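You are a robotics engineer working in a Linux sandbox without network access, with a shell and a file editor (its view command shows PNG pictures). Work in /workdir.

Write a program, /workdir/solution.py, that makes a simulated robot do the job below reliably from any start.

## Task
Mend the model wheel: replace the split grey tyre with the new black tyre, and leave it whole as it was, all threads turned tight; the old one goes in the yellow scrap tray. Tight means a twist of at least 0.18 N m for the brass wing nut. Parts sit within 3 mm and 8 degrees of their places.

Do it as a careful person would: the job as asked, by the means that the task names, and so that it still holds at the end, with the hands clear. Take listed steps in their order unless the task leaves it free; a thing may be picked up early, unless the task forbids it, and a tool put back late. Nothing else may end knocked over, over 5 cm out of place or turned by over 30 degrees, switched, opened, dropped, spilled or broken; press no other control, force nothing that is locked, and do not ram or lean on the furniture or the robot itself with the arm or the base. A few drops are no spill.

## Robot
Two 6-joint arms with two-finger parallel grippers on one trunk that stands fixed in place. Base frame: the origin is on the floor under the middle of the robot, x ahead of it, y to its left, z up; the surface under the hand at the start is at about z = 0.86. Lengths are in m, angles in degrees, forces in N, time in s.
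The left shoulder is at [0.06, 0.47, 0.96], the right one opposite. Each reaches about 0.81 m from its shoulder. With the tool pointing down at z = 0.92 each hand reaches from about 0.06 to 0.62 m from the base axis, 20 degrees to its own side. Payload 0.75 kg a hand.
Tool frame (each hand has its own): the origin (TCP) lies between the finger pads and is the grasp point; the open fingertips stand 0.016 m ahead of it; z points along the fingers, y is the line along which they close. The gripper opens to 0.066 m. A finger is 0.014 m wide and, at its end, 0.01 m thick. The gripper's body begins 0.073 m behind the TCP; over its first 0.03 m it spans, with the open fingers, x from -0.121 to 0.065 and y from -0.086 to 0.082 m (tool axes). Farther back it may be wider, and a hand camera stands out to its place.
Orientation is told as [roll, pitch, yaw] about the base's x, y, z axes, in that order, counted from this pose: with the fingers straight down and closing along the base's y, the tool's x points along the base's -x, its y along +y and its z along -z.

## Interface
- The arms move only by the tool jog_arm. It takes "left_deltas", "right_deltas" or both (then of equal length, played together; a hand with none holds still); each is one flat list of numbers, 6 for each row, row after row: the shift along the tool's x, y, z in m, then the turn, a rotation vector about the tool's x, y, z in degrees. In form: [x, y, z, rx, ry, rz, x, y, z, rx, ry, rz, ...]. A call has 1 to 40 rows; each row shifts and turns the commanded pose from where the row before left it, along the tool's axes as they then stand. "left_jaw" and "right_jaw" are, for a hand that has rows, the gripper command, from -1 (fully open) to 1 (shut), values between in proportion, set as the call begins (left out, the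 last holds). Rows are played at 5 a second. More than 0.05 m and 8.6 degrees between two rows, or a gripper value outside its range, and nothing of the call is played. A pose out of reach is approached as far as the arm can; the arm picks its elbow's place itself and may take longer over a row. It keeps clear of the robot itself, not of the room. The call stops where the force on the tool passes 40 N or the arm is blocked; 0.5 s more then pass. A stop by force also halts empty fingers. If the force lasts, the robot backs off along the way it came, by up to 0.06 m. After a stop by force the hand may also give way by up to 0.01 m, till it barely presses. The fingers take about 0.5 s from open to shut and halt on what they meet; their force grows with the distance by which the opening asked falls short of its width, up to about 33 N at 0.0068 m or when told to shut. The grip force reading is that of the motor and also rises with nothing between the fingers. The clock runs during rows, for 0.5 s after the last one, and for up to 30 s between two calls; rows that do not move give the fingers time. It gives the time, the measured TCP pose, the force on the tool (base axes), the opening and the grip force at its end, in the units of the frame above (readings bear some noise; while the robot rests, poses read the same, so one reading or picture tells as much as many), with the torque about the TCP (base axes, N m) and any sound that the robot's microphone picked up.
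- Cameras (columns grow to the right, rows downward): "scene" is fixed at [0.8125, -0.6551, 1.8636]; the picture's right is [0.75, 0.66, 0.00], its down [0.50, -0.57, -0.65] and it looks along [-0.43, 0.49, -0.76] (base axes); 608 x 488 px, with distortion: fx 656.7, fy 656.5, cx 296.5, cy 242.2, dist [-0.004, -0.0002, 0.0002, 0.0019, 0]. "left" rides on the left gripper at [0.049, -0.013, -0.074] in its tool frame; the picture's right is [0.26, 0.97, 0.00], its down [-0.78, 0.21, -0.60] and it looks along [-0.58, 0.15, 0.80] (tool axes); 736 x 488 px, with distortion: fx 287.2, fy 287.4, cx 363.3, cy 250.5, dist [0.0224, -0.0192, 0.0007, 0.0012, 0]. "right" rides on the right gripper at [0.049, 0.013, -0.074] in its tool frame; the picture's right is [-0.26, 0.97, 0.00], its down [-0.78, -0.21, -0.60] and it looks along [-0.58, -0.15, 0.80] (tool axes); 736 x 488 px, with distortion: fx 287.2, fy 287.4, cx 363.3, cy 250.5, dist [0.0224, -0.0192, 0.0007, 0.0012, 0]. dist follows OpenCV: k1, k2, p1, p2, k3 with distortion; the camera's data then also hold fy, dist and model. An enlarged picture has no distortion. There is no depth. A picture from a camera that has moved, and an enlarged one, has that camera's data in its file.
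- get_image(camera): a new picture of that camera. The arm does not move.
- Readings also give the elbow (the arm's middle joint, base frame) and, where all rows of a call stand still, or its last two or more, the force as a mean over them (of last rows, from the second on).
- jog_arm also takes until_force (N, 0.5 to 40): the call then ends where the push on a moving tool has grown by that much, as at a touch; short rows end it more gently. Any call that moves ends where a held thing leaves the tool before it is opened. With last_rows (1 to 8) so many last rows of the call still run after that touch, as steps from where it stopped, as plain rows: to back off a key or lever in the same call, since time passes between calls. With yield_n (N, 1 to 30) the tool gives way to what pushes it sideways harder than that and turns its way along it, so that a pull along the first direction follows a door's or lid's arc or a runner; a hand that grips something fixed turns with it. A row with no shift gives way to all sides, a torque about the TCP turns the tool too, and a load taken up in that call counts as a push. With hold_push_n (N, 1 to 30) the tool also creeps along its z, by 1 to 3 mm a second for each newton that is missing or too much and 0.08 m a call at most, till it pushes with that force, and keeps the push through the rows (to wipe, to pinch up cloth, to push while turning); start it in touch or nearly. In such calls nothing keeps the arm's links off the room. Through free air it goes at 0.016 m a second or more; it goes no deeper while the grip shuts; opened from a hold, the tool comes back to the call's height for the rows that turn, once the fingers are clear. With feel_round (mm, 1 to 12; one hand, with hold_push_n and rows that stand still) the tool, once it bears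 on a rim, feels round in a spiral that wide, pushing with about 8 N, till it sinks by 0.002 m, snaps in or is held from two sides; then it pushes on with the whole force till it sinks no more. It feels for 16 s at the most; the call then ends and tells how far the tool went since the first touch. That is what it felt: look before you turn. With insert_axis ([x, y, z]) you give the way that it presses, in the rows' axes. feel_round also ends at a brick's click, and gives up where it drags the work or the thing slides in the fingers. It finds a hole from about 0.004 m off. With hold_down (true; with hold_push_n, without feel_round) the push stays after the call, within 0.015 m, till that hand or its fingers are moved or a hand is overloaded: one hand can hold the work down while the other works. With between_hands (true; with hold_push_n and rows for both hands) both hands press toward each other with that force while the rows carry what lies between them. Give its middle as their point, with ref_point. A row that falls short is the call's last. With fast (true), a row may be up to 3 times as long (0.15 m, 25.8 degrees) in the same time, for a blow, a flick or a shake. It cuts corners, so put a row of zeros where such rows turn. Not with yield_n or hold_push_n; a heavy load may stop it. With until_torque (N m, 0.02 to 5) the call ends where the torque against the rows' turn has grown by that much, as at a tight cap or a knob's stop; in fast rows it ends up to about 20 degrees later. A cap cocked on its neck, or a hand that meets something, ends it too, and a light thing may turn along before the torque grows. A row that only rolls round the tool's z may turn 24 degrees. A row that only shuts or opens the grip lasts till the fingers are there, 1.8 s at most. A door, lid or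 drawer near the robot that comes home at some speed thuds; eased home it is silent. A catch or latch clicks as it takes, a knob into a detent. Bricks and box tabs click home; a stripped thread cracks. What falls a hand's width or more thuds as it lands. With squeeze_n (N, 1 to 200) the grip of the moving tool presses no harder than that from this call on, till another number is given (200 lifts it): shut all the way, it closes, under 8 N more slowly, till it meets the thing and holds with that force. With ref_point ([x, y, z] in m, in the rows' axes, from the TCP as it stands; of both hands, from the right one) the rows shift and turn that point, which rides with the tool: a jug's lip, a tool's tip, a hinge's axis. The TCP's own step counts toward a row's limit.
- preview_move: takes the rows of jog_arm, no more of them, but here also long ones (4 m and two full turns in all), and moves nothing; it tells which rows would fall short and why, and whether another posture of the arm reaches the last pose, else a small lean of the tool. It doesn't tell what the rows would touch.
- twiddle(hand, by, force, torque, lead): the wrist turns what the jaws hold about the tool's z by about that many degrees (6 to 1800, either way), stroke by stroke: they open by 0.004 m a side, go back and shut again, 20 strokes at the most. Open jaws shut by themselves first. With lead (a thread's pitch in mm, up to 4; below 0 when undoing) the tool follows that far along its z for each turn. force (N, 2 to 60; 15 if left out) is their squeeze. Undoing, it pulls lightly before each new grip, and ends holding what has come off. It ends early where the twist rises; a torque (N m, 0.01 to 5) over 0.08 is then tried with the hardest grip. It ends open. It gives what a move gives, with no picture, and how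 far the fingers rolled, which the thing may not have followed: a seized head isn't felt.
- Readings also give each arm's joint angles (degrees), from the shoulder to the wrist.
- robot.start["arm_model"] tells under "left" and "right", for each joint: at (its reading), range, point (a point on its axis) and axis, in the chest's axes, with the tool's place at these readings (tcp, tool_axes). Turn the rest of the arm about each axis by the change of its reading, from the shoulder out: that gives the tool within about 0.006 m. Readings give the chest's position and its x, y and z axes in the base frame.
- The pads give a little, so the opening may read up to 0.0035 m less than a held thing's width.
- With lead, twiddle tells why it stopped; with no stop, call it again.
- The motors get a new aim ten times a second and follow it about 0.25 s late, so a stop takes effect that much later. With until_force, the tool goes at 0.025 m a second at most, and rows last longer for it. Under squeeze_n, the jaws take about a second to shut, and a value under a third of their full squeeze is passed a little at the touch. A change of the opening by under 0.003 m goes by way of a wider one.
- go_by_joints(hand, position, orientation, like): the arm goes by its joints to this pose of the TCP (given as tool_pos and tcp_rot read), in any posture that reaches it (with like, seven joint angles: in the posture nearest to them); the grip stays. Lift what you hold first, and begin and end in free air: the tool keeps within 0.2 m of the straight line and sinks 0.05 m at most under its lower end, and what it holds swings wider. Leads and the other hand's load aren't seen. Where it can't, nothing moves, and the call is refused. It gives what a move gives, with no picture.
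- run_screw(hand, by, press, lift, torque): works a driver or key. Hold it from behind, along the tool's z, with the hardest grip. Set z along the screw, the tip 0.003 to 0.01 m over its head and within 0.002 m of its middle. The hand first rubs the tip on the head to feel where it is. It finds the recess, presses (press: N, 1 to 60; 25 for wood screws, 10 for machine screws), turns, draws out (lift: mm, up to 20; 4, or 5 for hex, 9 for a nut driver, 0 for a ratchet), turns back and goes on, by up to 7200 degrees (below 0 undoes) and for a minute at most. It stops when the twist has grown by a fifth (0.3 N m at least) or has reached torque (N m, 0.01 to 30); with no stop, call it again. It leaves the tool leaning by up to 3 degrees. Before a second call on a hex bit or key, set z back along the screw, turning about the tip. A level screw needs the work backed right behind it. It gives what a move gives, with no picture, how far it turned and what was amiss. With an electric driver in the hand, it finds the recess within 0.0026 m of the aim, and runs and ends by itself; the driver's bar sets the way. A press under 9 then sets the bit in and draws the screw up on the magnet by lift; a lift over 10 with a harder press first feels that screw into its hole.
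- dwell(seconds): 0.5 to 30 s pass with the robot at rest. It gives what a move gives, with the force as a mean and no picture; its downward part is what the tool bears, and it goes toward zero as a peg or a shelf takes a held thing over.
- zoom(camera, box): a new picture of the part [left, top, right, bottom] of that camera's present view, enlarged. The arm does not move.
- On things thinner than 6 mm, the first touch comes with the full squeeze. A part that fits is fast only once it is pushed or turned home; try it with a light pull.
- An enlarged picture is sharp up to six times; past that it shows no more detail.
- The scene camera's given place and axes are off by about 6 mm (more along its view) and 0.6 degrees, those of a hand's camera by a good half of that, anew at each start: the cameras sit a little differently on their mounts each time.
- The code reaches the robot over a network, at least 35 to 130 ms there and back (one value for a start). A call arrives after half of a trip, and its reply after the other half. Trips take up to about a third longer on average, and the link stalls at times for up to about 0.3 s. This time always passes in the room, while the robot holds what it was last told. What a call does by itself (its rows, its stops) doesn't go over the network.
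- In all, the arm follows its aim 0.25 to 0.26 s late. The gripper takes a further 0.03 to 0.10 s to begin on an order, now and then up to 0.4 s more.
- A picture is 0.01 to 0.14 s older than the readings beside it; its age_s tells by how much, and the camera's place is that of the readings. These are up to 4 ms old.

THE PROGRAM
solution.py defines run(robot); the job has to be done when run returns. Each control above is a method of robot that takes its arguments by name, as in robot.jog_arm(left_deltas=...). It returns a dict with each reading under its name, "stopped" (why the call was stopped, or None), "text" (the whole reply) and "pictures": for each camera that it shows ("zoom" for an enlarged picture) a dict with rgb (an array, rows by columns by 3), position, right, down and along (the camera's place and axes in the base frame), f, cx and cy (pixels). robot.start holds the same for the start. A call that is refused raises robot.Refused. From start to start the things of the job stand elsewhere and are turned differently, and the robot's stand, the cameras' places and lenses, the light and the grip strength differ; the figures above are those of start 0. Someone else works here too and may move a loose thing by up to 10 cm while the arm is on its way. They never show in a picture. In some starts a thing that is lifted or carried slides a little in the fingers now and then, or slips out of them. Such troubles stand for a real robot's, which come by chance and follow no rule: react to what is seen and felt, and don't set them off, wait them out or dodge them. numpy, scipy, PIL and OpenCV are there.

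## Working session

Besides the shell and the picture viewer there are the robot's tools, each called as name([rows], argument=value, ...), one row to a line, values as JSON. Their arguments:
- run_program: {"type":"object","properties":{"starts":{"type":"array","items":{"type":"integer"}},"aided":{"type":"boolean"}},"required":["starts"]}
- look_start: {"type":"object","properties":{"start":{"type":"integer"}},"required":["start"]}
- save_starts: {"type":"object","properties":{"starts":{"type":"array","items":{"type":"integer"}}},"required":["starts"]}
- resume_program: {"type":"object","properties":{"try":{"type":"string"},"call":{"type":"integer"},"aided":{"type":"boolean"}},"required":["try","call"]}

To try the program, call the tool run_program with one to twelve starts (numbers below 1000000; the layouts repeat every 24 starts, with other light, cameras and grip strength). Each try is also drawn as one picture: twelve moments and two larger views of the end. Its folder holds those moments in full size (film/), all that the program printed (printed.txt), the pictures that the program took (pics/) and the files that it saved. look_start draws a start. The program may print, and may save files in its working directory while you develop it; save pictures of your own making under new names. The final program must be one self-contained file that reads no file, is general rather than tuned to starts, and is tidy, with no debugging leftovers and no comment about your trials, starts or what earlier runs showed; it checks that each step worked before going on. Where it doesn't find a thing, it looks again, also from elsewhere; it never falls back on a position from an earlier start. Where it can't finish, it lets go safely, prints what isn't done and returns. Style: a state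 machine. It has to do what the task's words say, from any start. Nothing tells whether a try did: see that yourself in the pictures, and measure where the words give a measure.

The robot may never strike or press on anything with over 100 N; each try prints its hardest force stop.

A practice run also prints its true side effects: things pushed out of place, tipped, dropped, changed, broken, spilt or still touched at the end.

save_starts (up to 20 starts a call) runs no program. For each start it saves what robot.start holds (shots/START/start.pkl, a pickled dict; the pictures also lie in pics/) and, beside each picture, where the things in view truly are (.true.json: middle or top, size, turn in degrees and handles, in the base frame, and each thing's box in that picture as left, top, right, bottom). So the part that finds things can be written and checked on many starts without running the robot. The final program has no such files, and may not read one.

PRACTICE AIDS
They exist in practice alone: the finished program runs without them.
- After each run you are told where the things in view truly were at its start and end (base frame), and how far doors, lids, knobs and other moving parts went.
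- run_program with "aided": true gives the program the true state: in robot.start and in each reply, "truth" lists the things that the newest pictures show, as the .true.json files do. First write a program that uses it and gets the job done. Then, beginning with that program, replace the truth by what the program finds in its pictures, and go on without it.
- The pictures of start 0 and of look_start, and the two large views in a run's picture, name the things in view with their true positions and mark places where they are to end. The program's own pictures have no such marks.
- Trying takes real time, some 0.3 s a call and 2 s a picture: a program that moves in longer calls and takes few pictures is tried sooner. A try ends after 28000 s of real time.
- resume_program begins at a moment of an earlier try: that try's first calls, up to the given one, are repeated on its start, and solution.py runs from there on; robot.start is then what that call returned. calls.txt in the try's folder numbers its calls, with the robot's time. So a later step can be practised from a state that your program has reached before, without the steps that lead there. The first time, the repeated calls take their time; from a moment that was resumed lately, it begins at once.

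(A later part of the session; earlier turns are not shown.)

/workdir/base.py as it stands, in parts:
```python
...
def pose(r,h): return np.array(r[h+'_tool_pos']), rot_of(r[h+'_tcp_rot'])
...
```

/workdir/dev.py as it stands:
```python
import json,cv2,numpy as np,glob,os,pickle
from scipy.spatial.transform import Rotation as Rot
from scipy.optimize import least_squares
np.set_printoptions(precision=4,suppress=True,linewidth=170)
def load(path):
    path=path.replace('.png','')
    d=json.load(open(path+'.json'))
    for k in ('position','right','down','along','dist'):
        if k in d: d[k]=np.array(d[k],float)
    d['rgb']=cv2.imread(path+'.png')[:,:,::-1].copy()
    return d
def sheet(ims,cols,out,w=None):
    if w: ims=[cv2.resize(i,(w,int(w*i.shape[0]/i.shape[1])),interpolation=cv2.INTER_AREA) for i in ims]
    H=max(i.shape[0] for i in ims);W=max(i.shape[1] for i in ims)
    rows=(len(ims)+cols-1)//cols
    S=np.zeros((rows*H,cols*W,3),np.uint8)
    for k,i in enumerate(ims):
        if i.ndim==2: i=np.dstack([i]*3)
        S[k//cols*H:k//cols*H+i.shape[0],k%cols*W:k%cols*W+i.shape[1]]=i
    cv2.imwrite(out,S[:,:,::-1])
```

View /workdir/tmp/a.png

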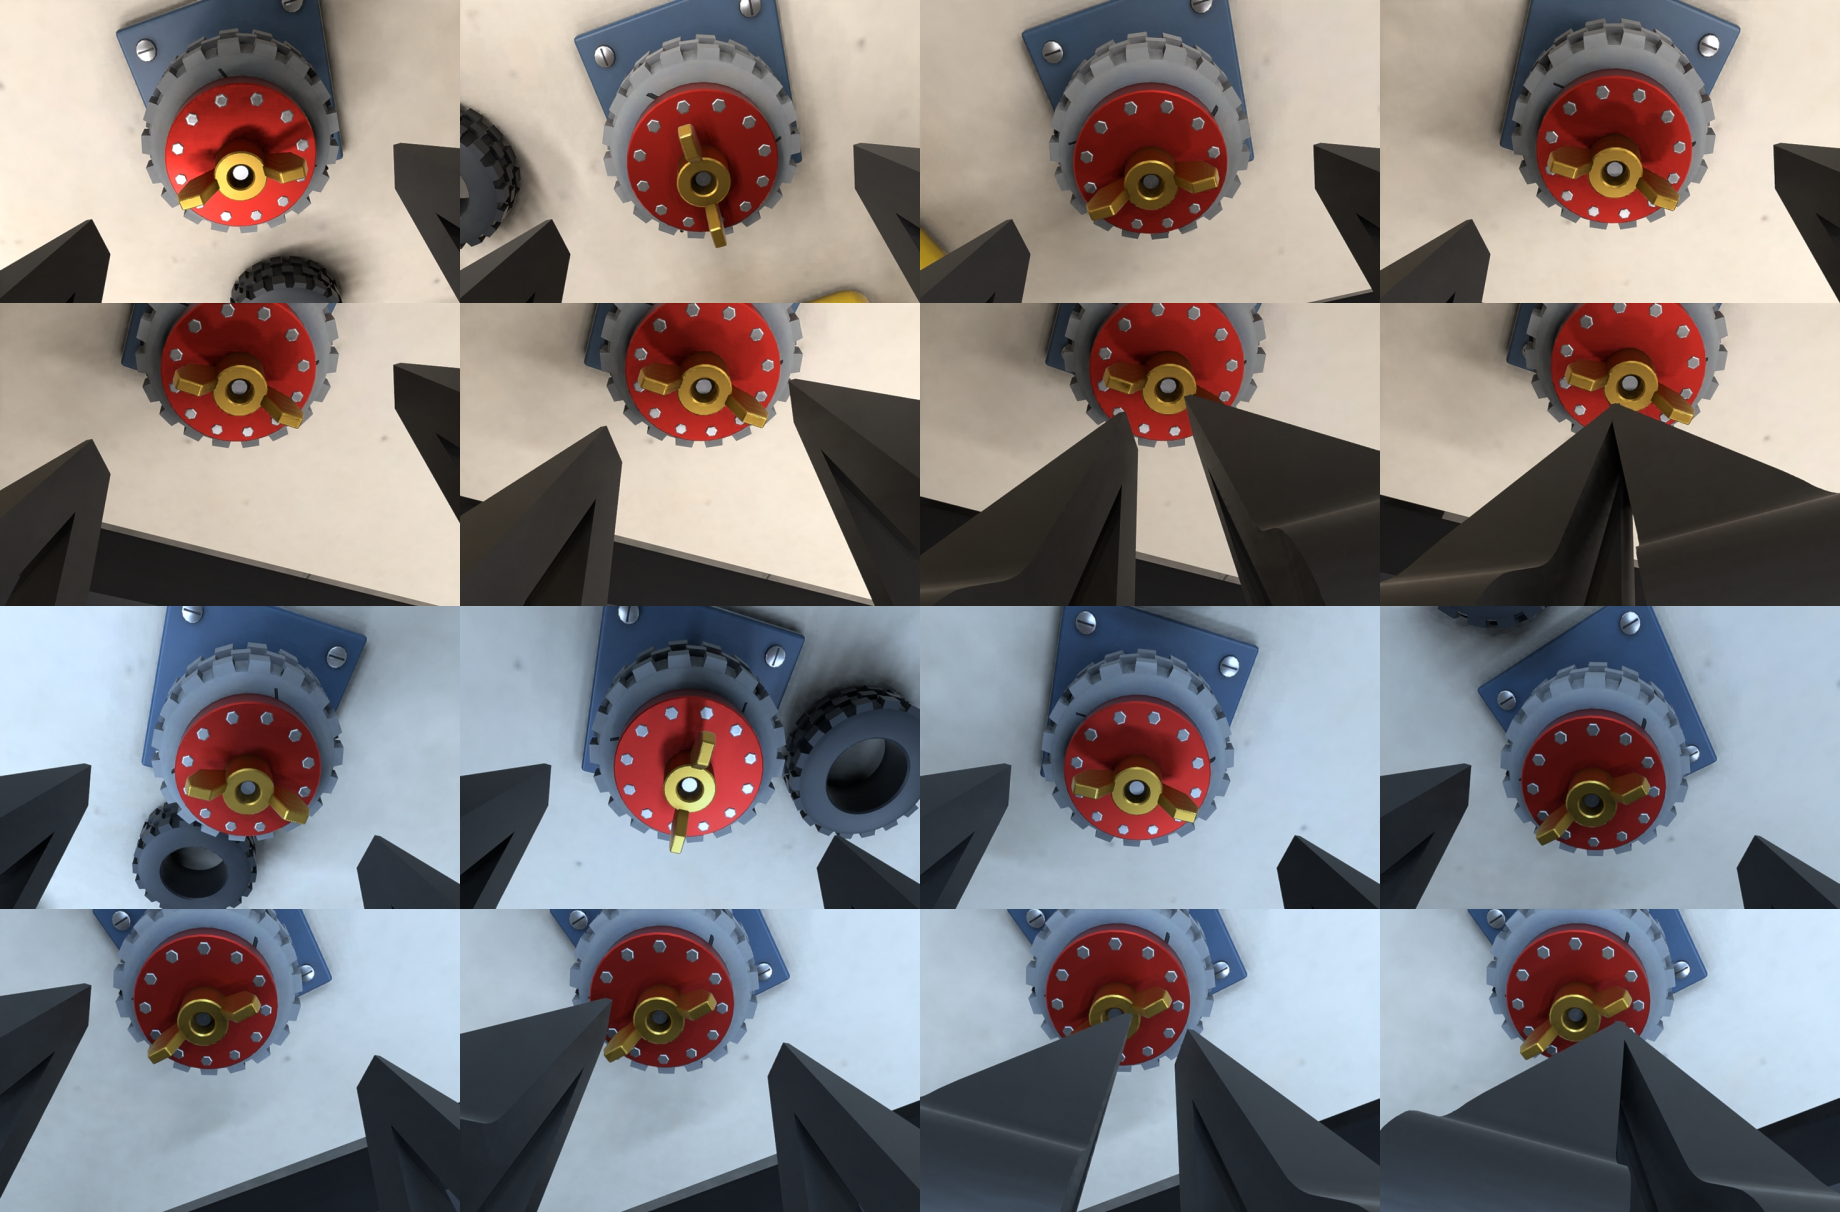

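```bash
cd /workdir; cat > t8.py <<'EOF'
from dev import *
from base import *
def balance(rgb):
    im=cv2.GaussianBlur(rgb.astype(np.float32),(0,0),0.7)+2
    lo=im.min(2); m=lo>=np.percentile(lo,85)
    return im/np.median(im[m],0)
def spots(mask,lo,hi):
    n,l,s,c=cv2.connectedComponentsWithStats((~mask).astype(np.uint8),connectivity=4)
    H,W=mask.shape
    return np.array([c[i] for i in range(1,n) if lo<s[i,4]<hi and s[i,4]>0.6*s[i,2]*s[i,3] and 0.6<s[i,2]/s[i,3]<1.6 and s[i,0]>0 and s[i,1]>0 and s[i,0]+s[i,2]<W and s[i,1]+s[i,3]<H]).reshape(-1,2)
def feats(pic):
    im=balance(pic['rgb']); r,g,b=im.transpose(2,0,1)
    return spots(r>1.55*b,40,700),spots(b>1.4*r,60,1200)
def P2(pic,C,Rc,P):
    d=(P-C)@Rc; return np.c_[pic['cx']+pic['f']*d[:,0]/d[:,2],pic['cy']+pic['f']*d[:,1]/d[:,2]]
D=[]
for run in ['010_start0','010_start5','010_start10','010_start17']:
    h,W,st,log=pickle.load(open(f'runs/{run}/log.pkl','rb'))
    V=[]
    for e in log[:4]:
        pic=e['pic'];p,R=pose(e['r'],h); Rc=np.c_[pic['right'],pic['down'],pic['along']]
        V.append(dict(pic=pic,p=p,R=R,cp=R.T@(pic['position']-p),cR=R.T@Rc,F=feats(pic)))
    D.append((h,W,V,log))
rv=lambda x:Rot.from_rotvec(x).as_matrix()
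def cam(v,x):
    R=rv(x[3:6])@v['R']; return v['p']+x[:3]+R@(v['cp']+x[6:9]),R@rv(x[9:12])@v['cR']
def model(W,g):
    a=np.radians(np.arange(12)*30); PB=np.c_[W[0]+g[0]*np.cos(a),W[1]+g[0]*np.sin(a),0*a+0.9268]
    PS=np.array([[W[0]+i*.027,W[1]+j*.027,g[1]] for i in(-1,1) for j in(-1,1)]); return PB,PS
G=[0.0172,0.8665]
for h,W,V,log in D:
    for v in V:
        B,S=v['F'];PB,PS=model(W,G);C,Rc=cam(v,np.zeros(12)); ub=P2(v['pic'],C,Rc,PB)
        best=min(((np.linalg.norm(B[:,None]-ub[None]-np.array([dx,dy]),axis=2).min(1).clip(0,10).sum(),dx,dy) for dx in range(-140,140,4) for dy in range(-140,140,4)))
        sh=np.array(best[1:]); d=np.linalg.norm(B[:,None]-ub[None]-sh,axis=2); k=d.min(1)<18; v['ib']=d.argmin(1)[k];v['B']=B[k]
        d=np.linalg.norm(S[:,None]-P2(v['pic'],C,Rc,PS)[None]-sh,axis=2); k=d.min(1)<45; v['is']=d.argmin(1)[k];v['S']=S[k]
def res(W,V,x,g):
    PB,PS=model(W,g);o=[]
    for v in V:
        C,Rc=cam(v,x); o+=[(P2(v['pic'],C,Rc,PB[v['ib']])-v['B']).ravel(),(P2(v['pic'],C,Rc,PS[v['is']])-v['S']).ravel()]
    return np.r_[np.concatenate(o),x[6:9]/0.004,x[9:12]/0.01]
r=least_squares(lambda X:np.concatenate([res(W,V,X[2+12*i:14+12*i],X[:2]) for i,(h,W,V,log) in enumerate(D)]),np.r_[G,np.zeros(12*len(D))],loss='soft_l1',x_scale=0.001)
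print('bolt r, screw z',r.x[:2]*1000,'rms',np.sqrt(np.mean(r.fun**2)))
X=r.x[2:].reshape(-1,12)
for x,(h,W,V,log) in zip(X,D): print(h,[(len(v['B']),len(v['S'])) for v in V],x[:3]*1000,np.degrees(x[3:6]),'mount',x[6:9]*1000,np.degrees(x[9:]))
# finger outlines in tool frame, on the plane of the inner face
ims=[]
for x,(h,W,V,log) in zip(X,D):
    v=V[0]; cp=np.mean([u['cp'] for u in V],0)+x[6:9]; cR=rv(x[9:12])@v['cR']
    im=np.max([u['pic']['rgb'] for u in V],0)
    for sgn in(-1,1):
        xs,zs=np.meshgrid(np.arange(-0.02,0.02,0.0001),np.arange(-0.01,0.025,0.0001))
        uv=P2(v['pic'],cp,cR,np.c_[xs.ravel(),0*xs.ravel()+sgn*0.033,zs.ravel()]).reshape(*xs.shape,2).astype(np.float32)
        o=cv2.remap(im,uv[...,0],uv[...,1],cv2.INTER_LINEAR,borderValue=(255,0,255)); o=(255*(o/255.)**0.6).astype(np.uint8)
        cv2.line(o,(200,0),(200,350),(0,255,0));cv2.line(o,(0,260),(400,260),(0,255,0)); ims.append(o)
sheet(ims,4,'tmp/a.png')
pickle.dump((D,X),open('tmp/cal.pkl','wb'))
EOF
python3 t8.py
```

```text
bolt r, screw z [ 17.5191 867.7927] rms 0.5455723765389431
right [(10, 1), (11, 1), (10, 1), (10, 1)] [ 0.9393 -1.5297 -4.5117] [-0.3493  0.5959 -2.1045] mount [ 0.0531 -3.117   0.3787] [0.0437 0.1469 0.1703]
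left [(10, 1), (11, 1), (10, 2), (12, 2)] [-0.266  -3.4951  0.3334] [ 0.1469 -1.7929  0.3529] mount [ 3.8231 -1.4244  1.2857] [ 0.1601 -0.1085 -0.0143]
left [(11, 1), (11, 1), (12, 2), (12, 2)] [ -3.7718 -10.5791   0.3288] [ 0.9893 -5.9526 -2.5012] mount [ 0.2939 -0.5562 -4.5572] [0.3203 0.2066 0.0028]
right [(9, 1), (11, 2), (10, 2), (12, 1)] [ 2.7794 -3.3945  0.4562] [-2.0481  0.0335  1.6596] mount [-2.6632  3.6174  4.8862] [ 0.1301  0.1775 -0.0288]
```

View /workdir/tmp/a.png

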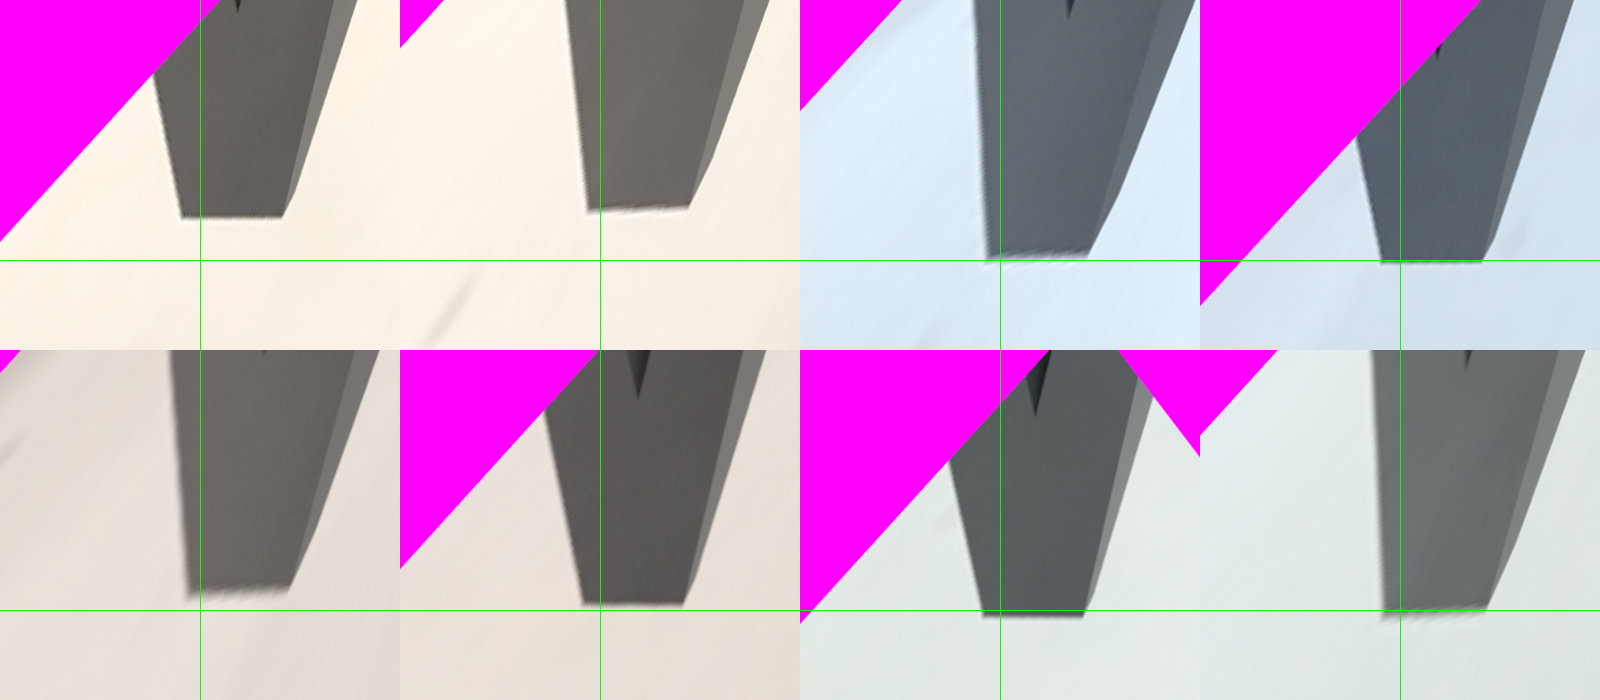

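```bash
cd /workdir && ls && cat base.py && cat dev.py && cat body.py
```

```text
base.py
body.py
dev.py
pics
runs
shots
solution.py
start0
t1.py
t2.py
t3.py
t4.py
t5.py
t6.py
t7.py
t8.py
tmp
import numpy as np, cv2, pickle, time
from scipy.spatial.transform import Rotation as Rot
R0 = np.diag([-1.0, 1.0, -1.0])
def rot_of(rpy): return Rot.from_euler('xyz', rpy, degrees=True).as_matrix() @ R0
def rpy_of(R): return Rot.from_matrix(R @ R0.T).as_euler('xyz', degrees=True)
def down(yaw): return rot_of([0,0,yaw])
def pose(r,h): return np.array(r[h+'_tool_pos']), rot_of(r[h+'_tcp_rot'])
def rows_between(p0,Ra,p1,Rb,step=0.03,astep=8.0):
    rv = Rot.from_matrix(Ra.T@Rb).as_rotvec()
    n = max(1,int(np.ceil(np.linalg.norm(p1-p0)/step)),int(np.ceil(np.degrees(np.linalg.norm(rv))/astep)))
    rows=[];R=Ra.copy();dR=Rot.from_rotvec(rv/n).as_matrix()
    for i in range(n):
        rows+=list(R.T@(p1-p0)/n)+list(np.degrees(rv/n)); R=R@dR
    return [float(x) for x in rows]
def brief(r,h):
    return f"t={r['clock']} p={r[h+'_tool_pos']} r={r[h+'_tcp_rot']} F={r[h+'_ft_force']} T={r[h+'_torque']} gap={r[h+'_finger_gap']} gf={r[h+'_grip_force']} stop={r['stopped']}"
class Kin:
    J=[0,1,3,4,5,6]
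    def __init__(s,start,h):
        m=start['arm_model'][h]; c=np.array(start['chest position']); A=np.array(start['chest axes']).T
        s.at=np.radians(m['at'])[s.J]; s.lim=np.radians(m['range'])[s.J]
        s.pt=np.array(m['point'])[s.J]@A.T+c; s.ax=np.array(m['axis'])[s.J]@A.T
        s.ax/=np.linalg.norm(s.ax,axis=1)[:,None]
        s.p0=A@m['tcp']+c; s.R0=Rot.from_matrix(A@np.array(m['tool_axes']).T).as_matrix()
    def fk(s,q):
        R=np.eye(3);t=np.zeros(3);ax=[];pt=[]
        for i in range(6):
            ax.append(R@s.ax[i]);pt.append(R@s.pt[i]+t)
            Q=Rot.from_rotvec(s.ax[i]*(q[i]-s.at[i])).as_matrix()
            t=t+R@(s.pt[i]-Q@s.pt[i]);R=R@Q
        p=R@s.p0+t; ax=np.array(ax)
        return p,R@s.R0,np.vstack([np.cross(ax,p-np.array(pt)).T,ax.T])
def joints(r,h): return np.radians(r[h+'_joint angles'])[Kin.J]
import json,cv2,numpy as np,glob,os,pickle
from scipy.spatial.transform import Rotation as Rot
from scipy.optimize import least_squares
np.set_printoptions(precision=4,suppress=True,linewidth=170)
def load(path):
    path=path.replace('.png','')
    d=json.load(open(path+'.json'))
    for k in ('position','right','down','along','dist'):
        if k in d: d[k]=np.array(d[k],float)
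    d['rgb']=cv2.imread(path+'.png')[:,:,::-1].copy()
    return d
def sheet(ims,cols,out,w=None):
    if w: ims=[cv2.resize(i,(w,int(w*i.shape[0]/i.shape[1])),interpolation=cv2.INTER_AREA) for i in ims]
    H=max(i.shape[0] for i in ims);W=max(i.shape[1] for i in ims)
    rows=(len(ims)+cols-1)//cols
    S=np.zeros((rows*H,cols*W,3),np.uint8)
    for k,i in enumerate(ims):
        if i.ndim==2: i=np.dstack([i]*3)
        S[k//cols*H:k//cols*H+i.shape[0],k%cols*W:k%cols*W+i.shape[1]]=i
    cv2.imwrite(out,S[:,:,::-1])
def run(robot):
    r=robot.start
    T={t['name']:t for t in r['truth']}
    W=np.array(T['red bead ring']['centre'])
    h='right' if W[1]<0 else 'left'; o='left' if h=='right' else 'right'
    log=[]; s=1 if h=='right' else -1
    p,R=pose(r,o); r=robot.jog_arm(**{o+'_deltas':rows_between(p,R,np.array([0.33,0.40*s,1.10]),down(0))})
    def go(p1,R1,**kw):
        nonlocal r
        r=robot.jog_arm(**{h+'_deltas':rows_between(*pose(r,h),p1,R1)+[0.0]*12},**kw)
    def shot(tag,box):
        z=robot.zoom(camera=h,box=box)
        log.append({'tag':tag,'r':{k:v for k,v in r.items() if k not in('pictures','truth','text')},'pic':z['pictures']['zoom']})
    go(np.array([W[0]-0.03,W[1]-0.03*s,1.01]),down(0))
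    box=[215,75,515,275]
    for yaw in [0,90,180,-90]:
        go(np.array([W[0],W[1],0.972]),down(s*yaw)); go(np.array([W[0],W[1],0.972]),down(s*yaw)); shot(yaw,box)
    go(np.array([W[0]-0.04,W[1]-0.10*s,0.972]),down(0))
    for jaw in [-1,-0.2,0.6,1]:
        go(pose(r,h)[0],down(0),**{h+'_jaw':jaw}); r=robot.dwell(seconds=0.6); shot(('jaw',jaw),[215,130,515,330])
    pickle.dump((h,W,{k:v for k,v in robot.start.items() if k!='pictures'},log),open('log.pkl','wb'))
```

```bash
cd /workdir && cat t8.py && ls runs runs/010_start0 runs/010_start0/pics | head -80
```

```text
from dev import *
from base import *
def balance(rgb):
    im=cv2.GaussianBlur(rgb.astype(np.float32),(0,0),0.7)+2
    lo=im.min(2); m=lo>=np.percentile(lo,85)
    return im/np.median(im[m],0)
def spots(mask,lo,hi):
    n,l,s,c=cv2.connectedComponentsWithStats((~mask).astype(np.uint8),connectivity=4)
    H,W=mask.shape
    return np.array([c[i] for i in range(1,n) if lo<s[i,4]<hi and s[i,4]>0.6*s[i,2]*s[i,3] and 0.6<s[i,2]/s[i,3]<1.6 and s[i,0]>0 and s[i,1]>0 and s[i,0]+s[i,2]<W and s[i,1]+s[i,3]<H]).reshape(-1,2)
def feats(pic):
    im=balance(pic['rgb']); r,g,b=im.transpose(2,0,1)
    return spots(r>1.55*b,40,700),spots(b>1.4*r,60,1200)
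def P2(pic,C,Rc,P):
    d=(P-C)@Rc; return np.c_[pic['cx']+pic['f']*d[:,0]/d[:,2],pic['cy']+pic['f']*d[:,1]/d[:,2]]
D=[]
for run in ['010_start0','010_start5','010_start10','010_start17']:
    h,W,st,log=pickle.load(open(f'runs/{run}/log.pkl','rb'))
    V=[]
    for e in log[:4]:
        pic=e['pic'];p,R=pose(e['r'],h); Rc=np.c_[pic['right'],pic['down'],pic['along']]
        V.append(dict(pic=pic,p=p,R=R,cp=R.T@(pic['position']-p),cR=R.T@Rc,F=feats(pic)))
    D.append((h,W,V,log))
rv=lambda x:Rot.from_rotvec(x).as_matrix()
def cam(v,x):
    R=rv(x[3:6])@v['R']; return v['p']+x[:3]+R@(v['cp']+x[6:9]),R@rv(x[9:12])@v['cR']
def model(W,g):
    a=np.radians(np.arange(12)*30); PB=np.c_[W[0]+g[0]*np.cos(a),W[1]+g[0]*np.sin(a),0*a+0.9268]
    PS=np.array([[W[0]+i*.027,W[1]+j*.027,g[1]] for i in(-1,1) for j in(-1,1)]); return PB,PS
G=[0.0172,0.8665]
for h,W,V,log in D:
    for v in V:
        B,S=v['F'];PB,PS=model(W,G);C,Rc=cam(v,np.zeros(12)); ub=P2(v['pic'],C,Rc,PB)
        best=min(((np.linalg.norm(B[:,None]-ub[None]-np.array([dx,dy]),axis=2).min(1).clip(0,10).sum(),dx,dy) for dx in range(-140,140,4) for dy in range(-140,140,4)))
        sh=np.array(best[1:]); d=np.linalg.norm(B[:,None]-ub[None]-sh,axis=2); k=d.min(1)<18; v['ib']=d.argmin(1)[k];v['B']=B[k]
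        d=np.linalg.norm(S[:,None]-P2(v['pic'],C,Rc,PS)[None]-sh,axis=2); k=d.min(1)<45; v['is']=d.argmin(1)[k];v['S']=S[k]
def res(W,V,x,g):
    PB,PS=model(W,g);o=[]
    for v in V:
        C,Rc=cam(v,x); o+=[(P2(v['pic'],C,Rc,PB[v['ib']])-v['B']).ravel(),(P2(v['pic'],C,Rc,PS[v['is']])-v['S']).ravel()]
    return np.r_[np.concatenate(o),x[6:9]/0.004,x[9:12]/0.01]
r=least_squares(lambda X:np.concatenate([res(W,V,X[2+12*i:14+12*i],X[:2]) for i,(h,W,V,log) in enumerate(D)]),np.r_[G,np.zeros(12*len(D))],loss='soft_l1',x_scale=0.001)
print('bolt r, screw z',r.x[:2]*1000,'rms',np.sqrt(np.mean(r.fun**2)))
X=r.x[2:].reshape(-1,12)
for x,(h,W,V,log) in zip(X,D): print(h,[(len(v['B']),len(v['S'])) for v in V],x[:3]*1000,np.degrees(x[3:6]),'mount',x[6:9]*1000,np.degrees(x[9:]))
# finger outlines in tool frame, on the plane of the inner face
ims=[]
for x,(h,W,V,log) in zip(X,D):
    v=V[0]; cp=np.mean([u['cp'] for u in V],0)+x[6:9]; cR=rv(x[9:12])@v['cR']
    im=np.max([u['pic']['rgb'] for u in V],0)
    for sgn in(-1,1):
        xs,zs=np.meshgrid(np.arange(-0.02,0.02,0.0001),np.arange(-0.01,0.025,0.0001))
        uv=P2(v['pic'],cp,cR,np.c_[xs.ravel(),0*xs.ravel()+sgn*0.033,zs.ravel()]).reshape(*xs.shape,2).astype(np.float32)
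        o=cv2.remap(im,uv[...,0],uv[...,1],cv2.INTER_LINEAR,borderValue=(255,0,255)); o=(255*(o/255.)**0.6).astype(np.uint8)
        cv2.line(o,(200,0),(200,350),(0,255,0));cv2.line(o,(0,260),(400,260),(0,255,0)); ims.append(o)
sheet(ims,4,'tmp/a.png')
pickle.dump((D,X),open('tmp/cal.pkl','wb'))
runs:
003_start4
004_start4
004_start9
005_start4
005_start9
006_start9
007_start4
007_start9
008_start4
008_start9
009_start9
010_start0
010_start10
010_start17
010_start5

runs/010_start0:
calls.txt
film
film.png
log.pkl
pics
printed.txt
solution.py

runs/010_start0/pics:
000_left.json
000_left.png
000_right.json
000_right.png
000_scene.json
000_scene.png
006_zoom.json
006_zoom.png
010_zoom.json
010_zoom.png
014_zoom.json
014_zoom.png
017_zoom.json
017_zoom.png
022_zoom.json
022_zoom.png
025_zoom.json
025_zoom.png
028_zoom.json
028_zoom.png
032_zoom.json
032_zoom.png
```

View /workdir/start0/pics/000_scene.png

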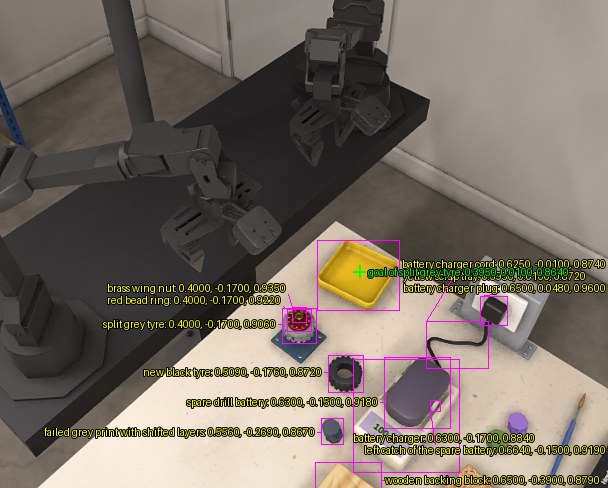

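View /workdir/runs/010_start0/pics/006_zoom.png

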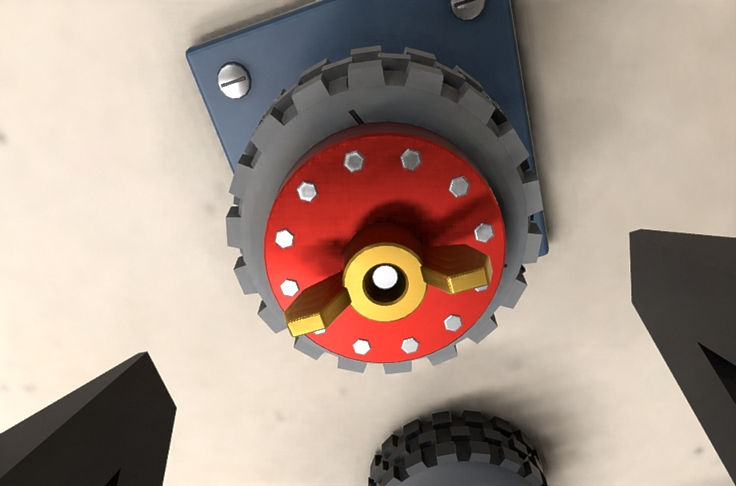

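```bash
cd /workdir && cat shots/0/pics/000_scene.true.json 2>/dev/null | head -c 3000; ls shots/0 shots/0/pics; cat runs/010_start0/printed.txt | head -50
```

```text
{"time_s": 0.0, "things": [{"name": "new black tyre", "centre": [0.509, -0.176, 0.872], "size": [0.058, 0.058, 0.024], "yaw": 136.0, "tilt": 0, "foot_top_z": [0.86, 0.884], "box": [328, 355, 363, 392]}, {"name": "red bead ring", "centre": [0.4, -0.17, 0.922], "size": [0.042, 0.042, 0.008], "yaw": -90.0, "tilt": 0, "foot_top_z": [0.918, 0.926], "box": [287, 309, 311, 331]}, {"name": "brass wing nut", "centre": [0.4, -0.17, 0.935], "size": [0.034, 0.014, 0.017], "yaw": -90.0, "tilt": 0, "foot_top_z": [0.926, 0.943], "box": [292, 307, 306, 322]}, {"name": "split grey tyre", "centre": [0.4, -0.17, 0.906], "size": [0.058, 0.058, 0.024], "yaw": -90.0, "tilt": 0, "foot_top_z": [0.894, 0.918], "box": [282, 308, 316, 343]}, {"name": "yellow scrap tray", "top": [0.395, 0.01, 0.864], "size": [0.11, 0.11], "yaw": -81.0}, {"name": "yellow scrap tray", "centre": [0.395, 0.01, 0.872], "size": [0.12, 0.12, 0.024], "yaw": -81.0, "tilt": 0, "foot_top_z": [0.86, 0.884], "box": [317, 240, 399, 310]}, {"name": "failed grey print with shifted layers", "centre": [0.556, -0.269, 0.867], "size": [0.039, 0.03, 0.015], "yaw": 164.0, "tilt": 0, "foot_top_z": [0.86, 0.875], "box": [321, 418, 343, 444]}, {"name": "right catch of the spare battery", "centre": [0.597, -0.15, 0.919], "moves": "slides", "axis": [1.0, 0.0, 0.0], "now": -0.0, "shut_open": [0.0, 0.003]}, {"name": "battery charger plug", "centre": [0.65, 0.048, 0.96], "size": [0.036, 0.04, 0.043], "yaw": 0.0, "tilt": 90, "foot_top_z": [0.94, 0.98], "box": [480, 296, 507, 325]}, {"name": "spare drill battery", "centre": [0.63, -0.15, 0.918], "size": [0.065, 0.112, 0.034], "yaw":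 0.0, "tilt": 0, "foot_top_z": [0.901, 0.934], "box": [384, 357, 450, 428]}, {"name": "battery charger", "centre": [0.63, -0.17, 0.884], "size": [0.095, 0.17, 0.048], "yaw": 0.0, "tilt": 0, "foot_top_z": [0.86, 0.908], "box": [353, 359, 459, 472]}, {"name": "battery charger cord", "centre": [0.625, -0.01, 0.874], "corners": [[0.578, -0.022, 0.863], [0.63, -0.085, 0.875], [0.655, 0.033, 0.875], [0.647, 0.038, 0.917]], "top_z": 0.93, "box": [426, 321, 488, 368]}, {"name": "left catch of the spare battery", "centre": [0.664, -0.15, 0.919], "moves": "slides", "axis": [-1.0, 0.0, 0.0], "now": -0.0, "shut_open": [0.0, 0.003], "box": [430, 400, 440, 411]}, {"name": "wooden backing block", "centre": [0.65, -0.39, 0.879], "size": [0.16, 0.09, 0.038], "yaw": 94.0, "tilt": 0, "foot_top_z": [0.86, 0.898], "box": [315, 462, 381, 493]}]}shots/0:
pics
start.pkl

shots/0/pics:
000_left.json
000_left.png
000_left.true.json
000_right.json
000_right.png
000_right.true.json
000_scene.json
000_scene.png
000_scene.true.json
```

```bash
cd /workdir && for r in 003_start4 004_start4 005_start4 006_start9; do echo == $r; sed -n '/^def run/,$p' runs/$r/solution.py | head -40; ls runs/$r; done; cat t3.py
```

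```text
== 003_start4
def run(robot):
    r=robot.start
    T={t['name']:t for t in r['truth']} if isinstance(r['truth'],list) else None
    print(type(r['truth']), r['truth'])
    W=np.array([0.4,-0.07,0.91])
    sc=r['pictures']['scene']
    u,v=project(sc,W)
    z=robot.zoom(camera='scene',box=[int(u-55),int(v-50),int(u+55),int(v+50)])
    print(z['text'], {k:(v.shape if k=='rgb' else v) for k,v in z['pictures']['zoom'].items()})
    h='right'
    p,R=pose(r,h)
    for tgt,yaw in [([0.36,-0.07,1.05],0),([0.40,-0.07,1.02],0),([0.40,-0.07,0.985],0)]:
        tgt=np.array(tgt)
        r=robot.jog_arm(**{h+'_deltas':rows_between(p,R,tgt,down(yaw))})
        print(tgt,brief(r,h),list(r['pictures'].keys()) if 'pictures' in r else None)
        p,R=tgt,down(yaw)
        g=robot.get_image(camera=h)
        u,v=project(g['pictures'][h],W)
        z=robot.zoom(camera=h,box=[int(u-110),int(v-100),int(u+110),int(v+100)])
        print({k:(v.shape if k=='rgb' else v) for k,v in z['pictures']['zoom'].items()})
    print(r['text'])
    for i in range(3):
        r=robot.jog_arm(**{h+'_deltas':[0.0]*6}); print(brief(r,h))
    for d in [[0.001,0,0]]*6+[[-0.001,0,0]]*8+[[0,0.001,0]]*6+[[0,-0.001,0]]*8+[[0,0,-0.001]]*10+[[0,0,0.001]]*10:
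        r=robot.jog_arm(**{h+'_deltas':d+[0,0,0]}); print(d,brief(r,h))
    print(r['text'])
    print(g['text'])
calls.txt
film
film.png
pics
printed.txt
solution.py
== 004_start4
def run(robot):
    r=robot.start
    T={t['name']:t for t in r['truth']}
    W=np.array(T['red bead ring']['centre'])
    h='right' if W[1]<0 else 'left'
    K=Kin(r,h); log=[]
    p,R=pose(r,h)
    def go(p1,R1,tag,pic=False):
        nonlocal p,R,r
        r=robot.jog_arm(**{h+'_deltas':rows_between(p,R,p1,R1)})
        p,R=p1,R1
        e={'tag':tag,'pc':p,'Rc':R,'r':{k:v for k,v in r.items() if k not in('pictures','truth','text')}}
        if pic:
            z=robot.zoom(camera=h,box=[250,60,490,260]); e['pic']=z['pictures']['zoom']
        log.append(e)
    go(np.array([W[0],W[1],1.05]),down(0),'a')
    go(np.array([W[0],W[1],0.98]),down(0),'a',True)
    q0=joints(r,h); pf,Rf,_=K.fk(q0); pc0,Rc0=p,R
    amp=[1.0,1.5,2.0,3,3,3]
    for j in range(6):
        seq=[2,4,6,7,8,7,6,5,4,3,2,1,0,-1,-2,-3,-4,-6,-8,-7,-6,-5,-4,-3,-2,-1,0]
        for k,a in enumerate(seq):
            q=q0.copy(); q[j]+=np.radians(amp[j]*a/8)
            p1,R1,_=K.fk(q)
            go(pc0+p1-pf,R1@Rf.T@Rc0,(j,amp[j]*a/8),k in(4,12,18,26))
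    pickle.dump((h,robot.start['arm_model'],{k:v for k,v in robot.start.items() if k!='pictures'},log),open('log.pkl','wb'))
calls.txt
film
film.png
log.pkl
pics
printed.txt
solution.py
== 005_start4
def run(robot):
    r=robot.start
    T={t['name']:t for t in r['truth']}
    W=np.array(T['red bead ring']['centre'])
    h='right' if W[1]<0 else 'left'
    K=Kin(r,h); log=[]
    p,R=pose(r,h)
    cam=r['pictures'][h]; cp=R.T@(cam['position']-p); cR=R.T@np.c_[cam['right'],cam['down'],cam['along']]
    def go(p1,R1,tag,pic=False,**kw):
        nonlocal p,R,r
        r=robot.jog_arm(**{h+'_deltas':rows_between(p,R,p1,R1)},**kw)
        p,R=p1,R1
        e={'tag':tag,'pc':p,'Rc':R,'r':{k:v for k,v in r.items() if k not in('pictures','truth','text')}}
        if r['stopped']: print(tag,r['text'])
        if pic:
            d=cR.T@(R.T@(W-[0,0,0.02]-p)-cp); u,v=363+287*d[0]/d[2],250+287*d[1]/d[2]
            v=max(v,100)
            z=robot.zoom(camera=h,box=[int(u-120),int(v-100),int(u+120),int(v+100)]); e['pic']=z['pictures']['zoom']
        log.append(e)
    go(np.array([W[0]-0.03,W[1]*0.5+p[1]*0.5,1.02]),down(0),'a')
    go(np.array([W[0],W[1],0.98]),down(0),'a',True)
    s=1 if h=='right' else -1
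    for yaw in [45,90,135,180,90,0,-45,-90,0]:
        go(np.array([W[0],W[1],0.98]),down(s*yaw),('yaw',s*yaw),True)
    for d in [(-0.04,0,0),(0,-0.04*s,0),(-0.03,-0.03*s,0.04),(-0.06,-0.06*s,0.0),(0,0,-0.012)]:
        go(np.array([W[0],W[1],0.98])+d,down(0),('pos',d),True)
    for rp in [(0,-20,0),(20*s,0,0),(0,10,0)]:
        go(np.array([W[0]-0.01,W[1]-0.01*s,0.98]),rot_of(rp),('tilt',rp),True)
    pickle.dump((h,robot.start['arm_model'],{k:v for k,v in robot.start.items() if k!='pictures'},log),open('log.pkl','wb'))
calls.txt
film
film.png
log.pkl
pics
printed.txt
solution.py
== 006_start9
def run(robot):
    r=robot.start
    T={t['name']:t for t in r['truth']}
    W=np.array(T['red bead ring']['centre'])
    h='right' if W[1]<0 else 'left'
    K=Kin(r,h); log=[]
    p,R=pose(r,h)
    def show(tag):
        pm,Rm=pose(r,h)
        print(f"{tag:10s} t={r['clock']:.1f}",((pm-p)*1000).round(1),np.array(r[h+'_joint angles'])[Kin.J],r[h+'_ft_force'],r['stopped'] or '')
    def go(p1,R1,tag,**kw):
        nonlocal p,R,r
        r=robot.jog_arm(**{h+'_deltas':rows_between(p,R,p1,R1)},**kw)
        p,R=p1,R1; show(tag)
    def wait(n,zero=False):
        nonlocal r
        for i in range(n):
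            r=robot.jog_arm(**{h+'_deltas':[0.0]*6}) if zero else robot.dwell(seconds=0.5); show('  zero' if zero else '  dwell')
    go(np.array([W[0]-0.03,W[1]*0.5+p[1]*0.5,1.02]),down(0),'a')
    go(np.array([W[0],W[1],0.98]),down(0),'a'); wait(4); wait(4,True)
    s=1 if h=='right' else -1
    go(p,down(s*90),'yaw90'); wait(4); wait(4,True)
    go(p,down(s*0),'yaw0'); wait(3)
    go(p+[0,0,-0.01],R,'dn'); wait(3)
    go(p+[0,0,0.01],R,'up'); wait(3); wait(3,True)
    go(p,down(s*90),'yaw90'); wait(3)
    go(p,down(s*0),'yaw0'); wait(3)
calls.txt
film
film.png
pics
printed.txt
solution.py
from dev import *
from base import *
def proj(pic,C,Rc,P):
    d=(P-C)@Rc; return np.c_[pic['cx']+pic['f']*d[:,0]/d[:,2],pic['cy']+pic['f']*d[:,1]/d[:,2]]
def feats(pic):
    im=pic['rgb'].astype(float); out=[]
    red=(im[...,0]>1.8*im[...,1])&(im[...,0]>60)
    blue=(im[...,2]>1.35*im[...,0])&(im[...,2]>30)
    for m0,score in((red,im[...,2]/(im[...,0]+5)>0.62),(blue,im[...,0]/(im[...,2]+5)>0.8)):
        m0=m0&~score
        n,l,s,c=cv2.connectedComponentsWithStats((~m0).astype(np.uint8),connectivity=4)
        o=[]
        for i in range(1,n):
            if 30<s[i,4]<1500 and s[i,4]>0.6*s[i,2]*s[i,3] and 0.7<s[i,2]/s[i,3]<1.4: o.append(c[i])
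        out.append(np.array(o))
    return out
def pnp(pic,W):
    B,S=feats(pic)
    C0=pic['position'];R0=np.c_[pic['right'],pic['down'],pic['along']]
    a=np.radians(np.arange(12)*30); PB=np.c_[W[0]+0.0172*np.cos(a),W[1]+0.0172*np.sin(a),0*a+0.9268]
    PS=np.array([[W[0]+i*.027,W[1]+j*.027,0.8665] for i in(-1,1) for j in(-1,1)])
    ub=proj(pic,C0,R0,PB); r=least_squares(lambda x:np.linalg.norm(B[:,None]-ub[None]-x,axis=2).min(1),np.median(B,0)-ub.mean(0),loss='soft_l1')
    best=min(((np.linalg.norm(B[:,None]-ub[None]-np.array([dx,dy]),axis=2).min(1).clip(0,8).sum(),dx,dy) for dx in range(-140,140,4) for dy in range(-140,140,4)))
    sh=np.array(best[1:])
    ib=np.linalg.norm(B[:,None]-ub[None]-sh,axis=2).argmin(1); us=proj(pic,C0,R0,PS)+sh
    D=np.linalg.norm(S[:,None]-us[None],axis=2); ok=D.min(1)<45
    P=np.vstack([PB[ib],PS[D.argmin(1)][ok]]);U=np.vstack([B,S[ok]])
    f=lambda x:(proj(pic,C0+x[:3],Rot.from_rotvec(x[3:]).as_matrix()@R0,P)-U).ravel()
    r=least_squares(f,np.zeros(6),loss='soft_l1',f_scale=0.5,x_scale=[1,1,1,10,10,10])
    return r.x,len(B),ok.sum(),np.sqrt(np.mean(r.fun**2))
if __name__=='__main__':
  for run,W in [('004_start4',(0.4,-0.07)),('004_start9',(0.4,0.03))]:
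    h,am,st,log=pickle.load(open(f'runs/{run}/log.pkl','rb'))
    for e in log:
        if 'pic' not in e: continue
        pic=e['pic']; x,nb,ns,rms=pnp(pic,W); p,R=pose(e['r'],h)
        dp=pic['position']+x[:3]+Rot.from_rotvec(x[3:]).apply(p-pic['position'])-p
        print(e['tag'],'tcp err',(dp*1000).round(1),'rot',np.degrees(x[3:]).round(2),nb,ns,round(rms,2),e['r'][h+'_joint angles'])
```

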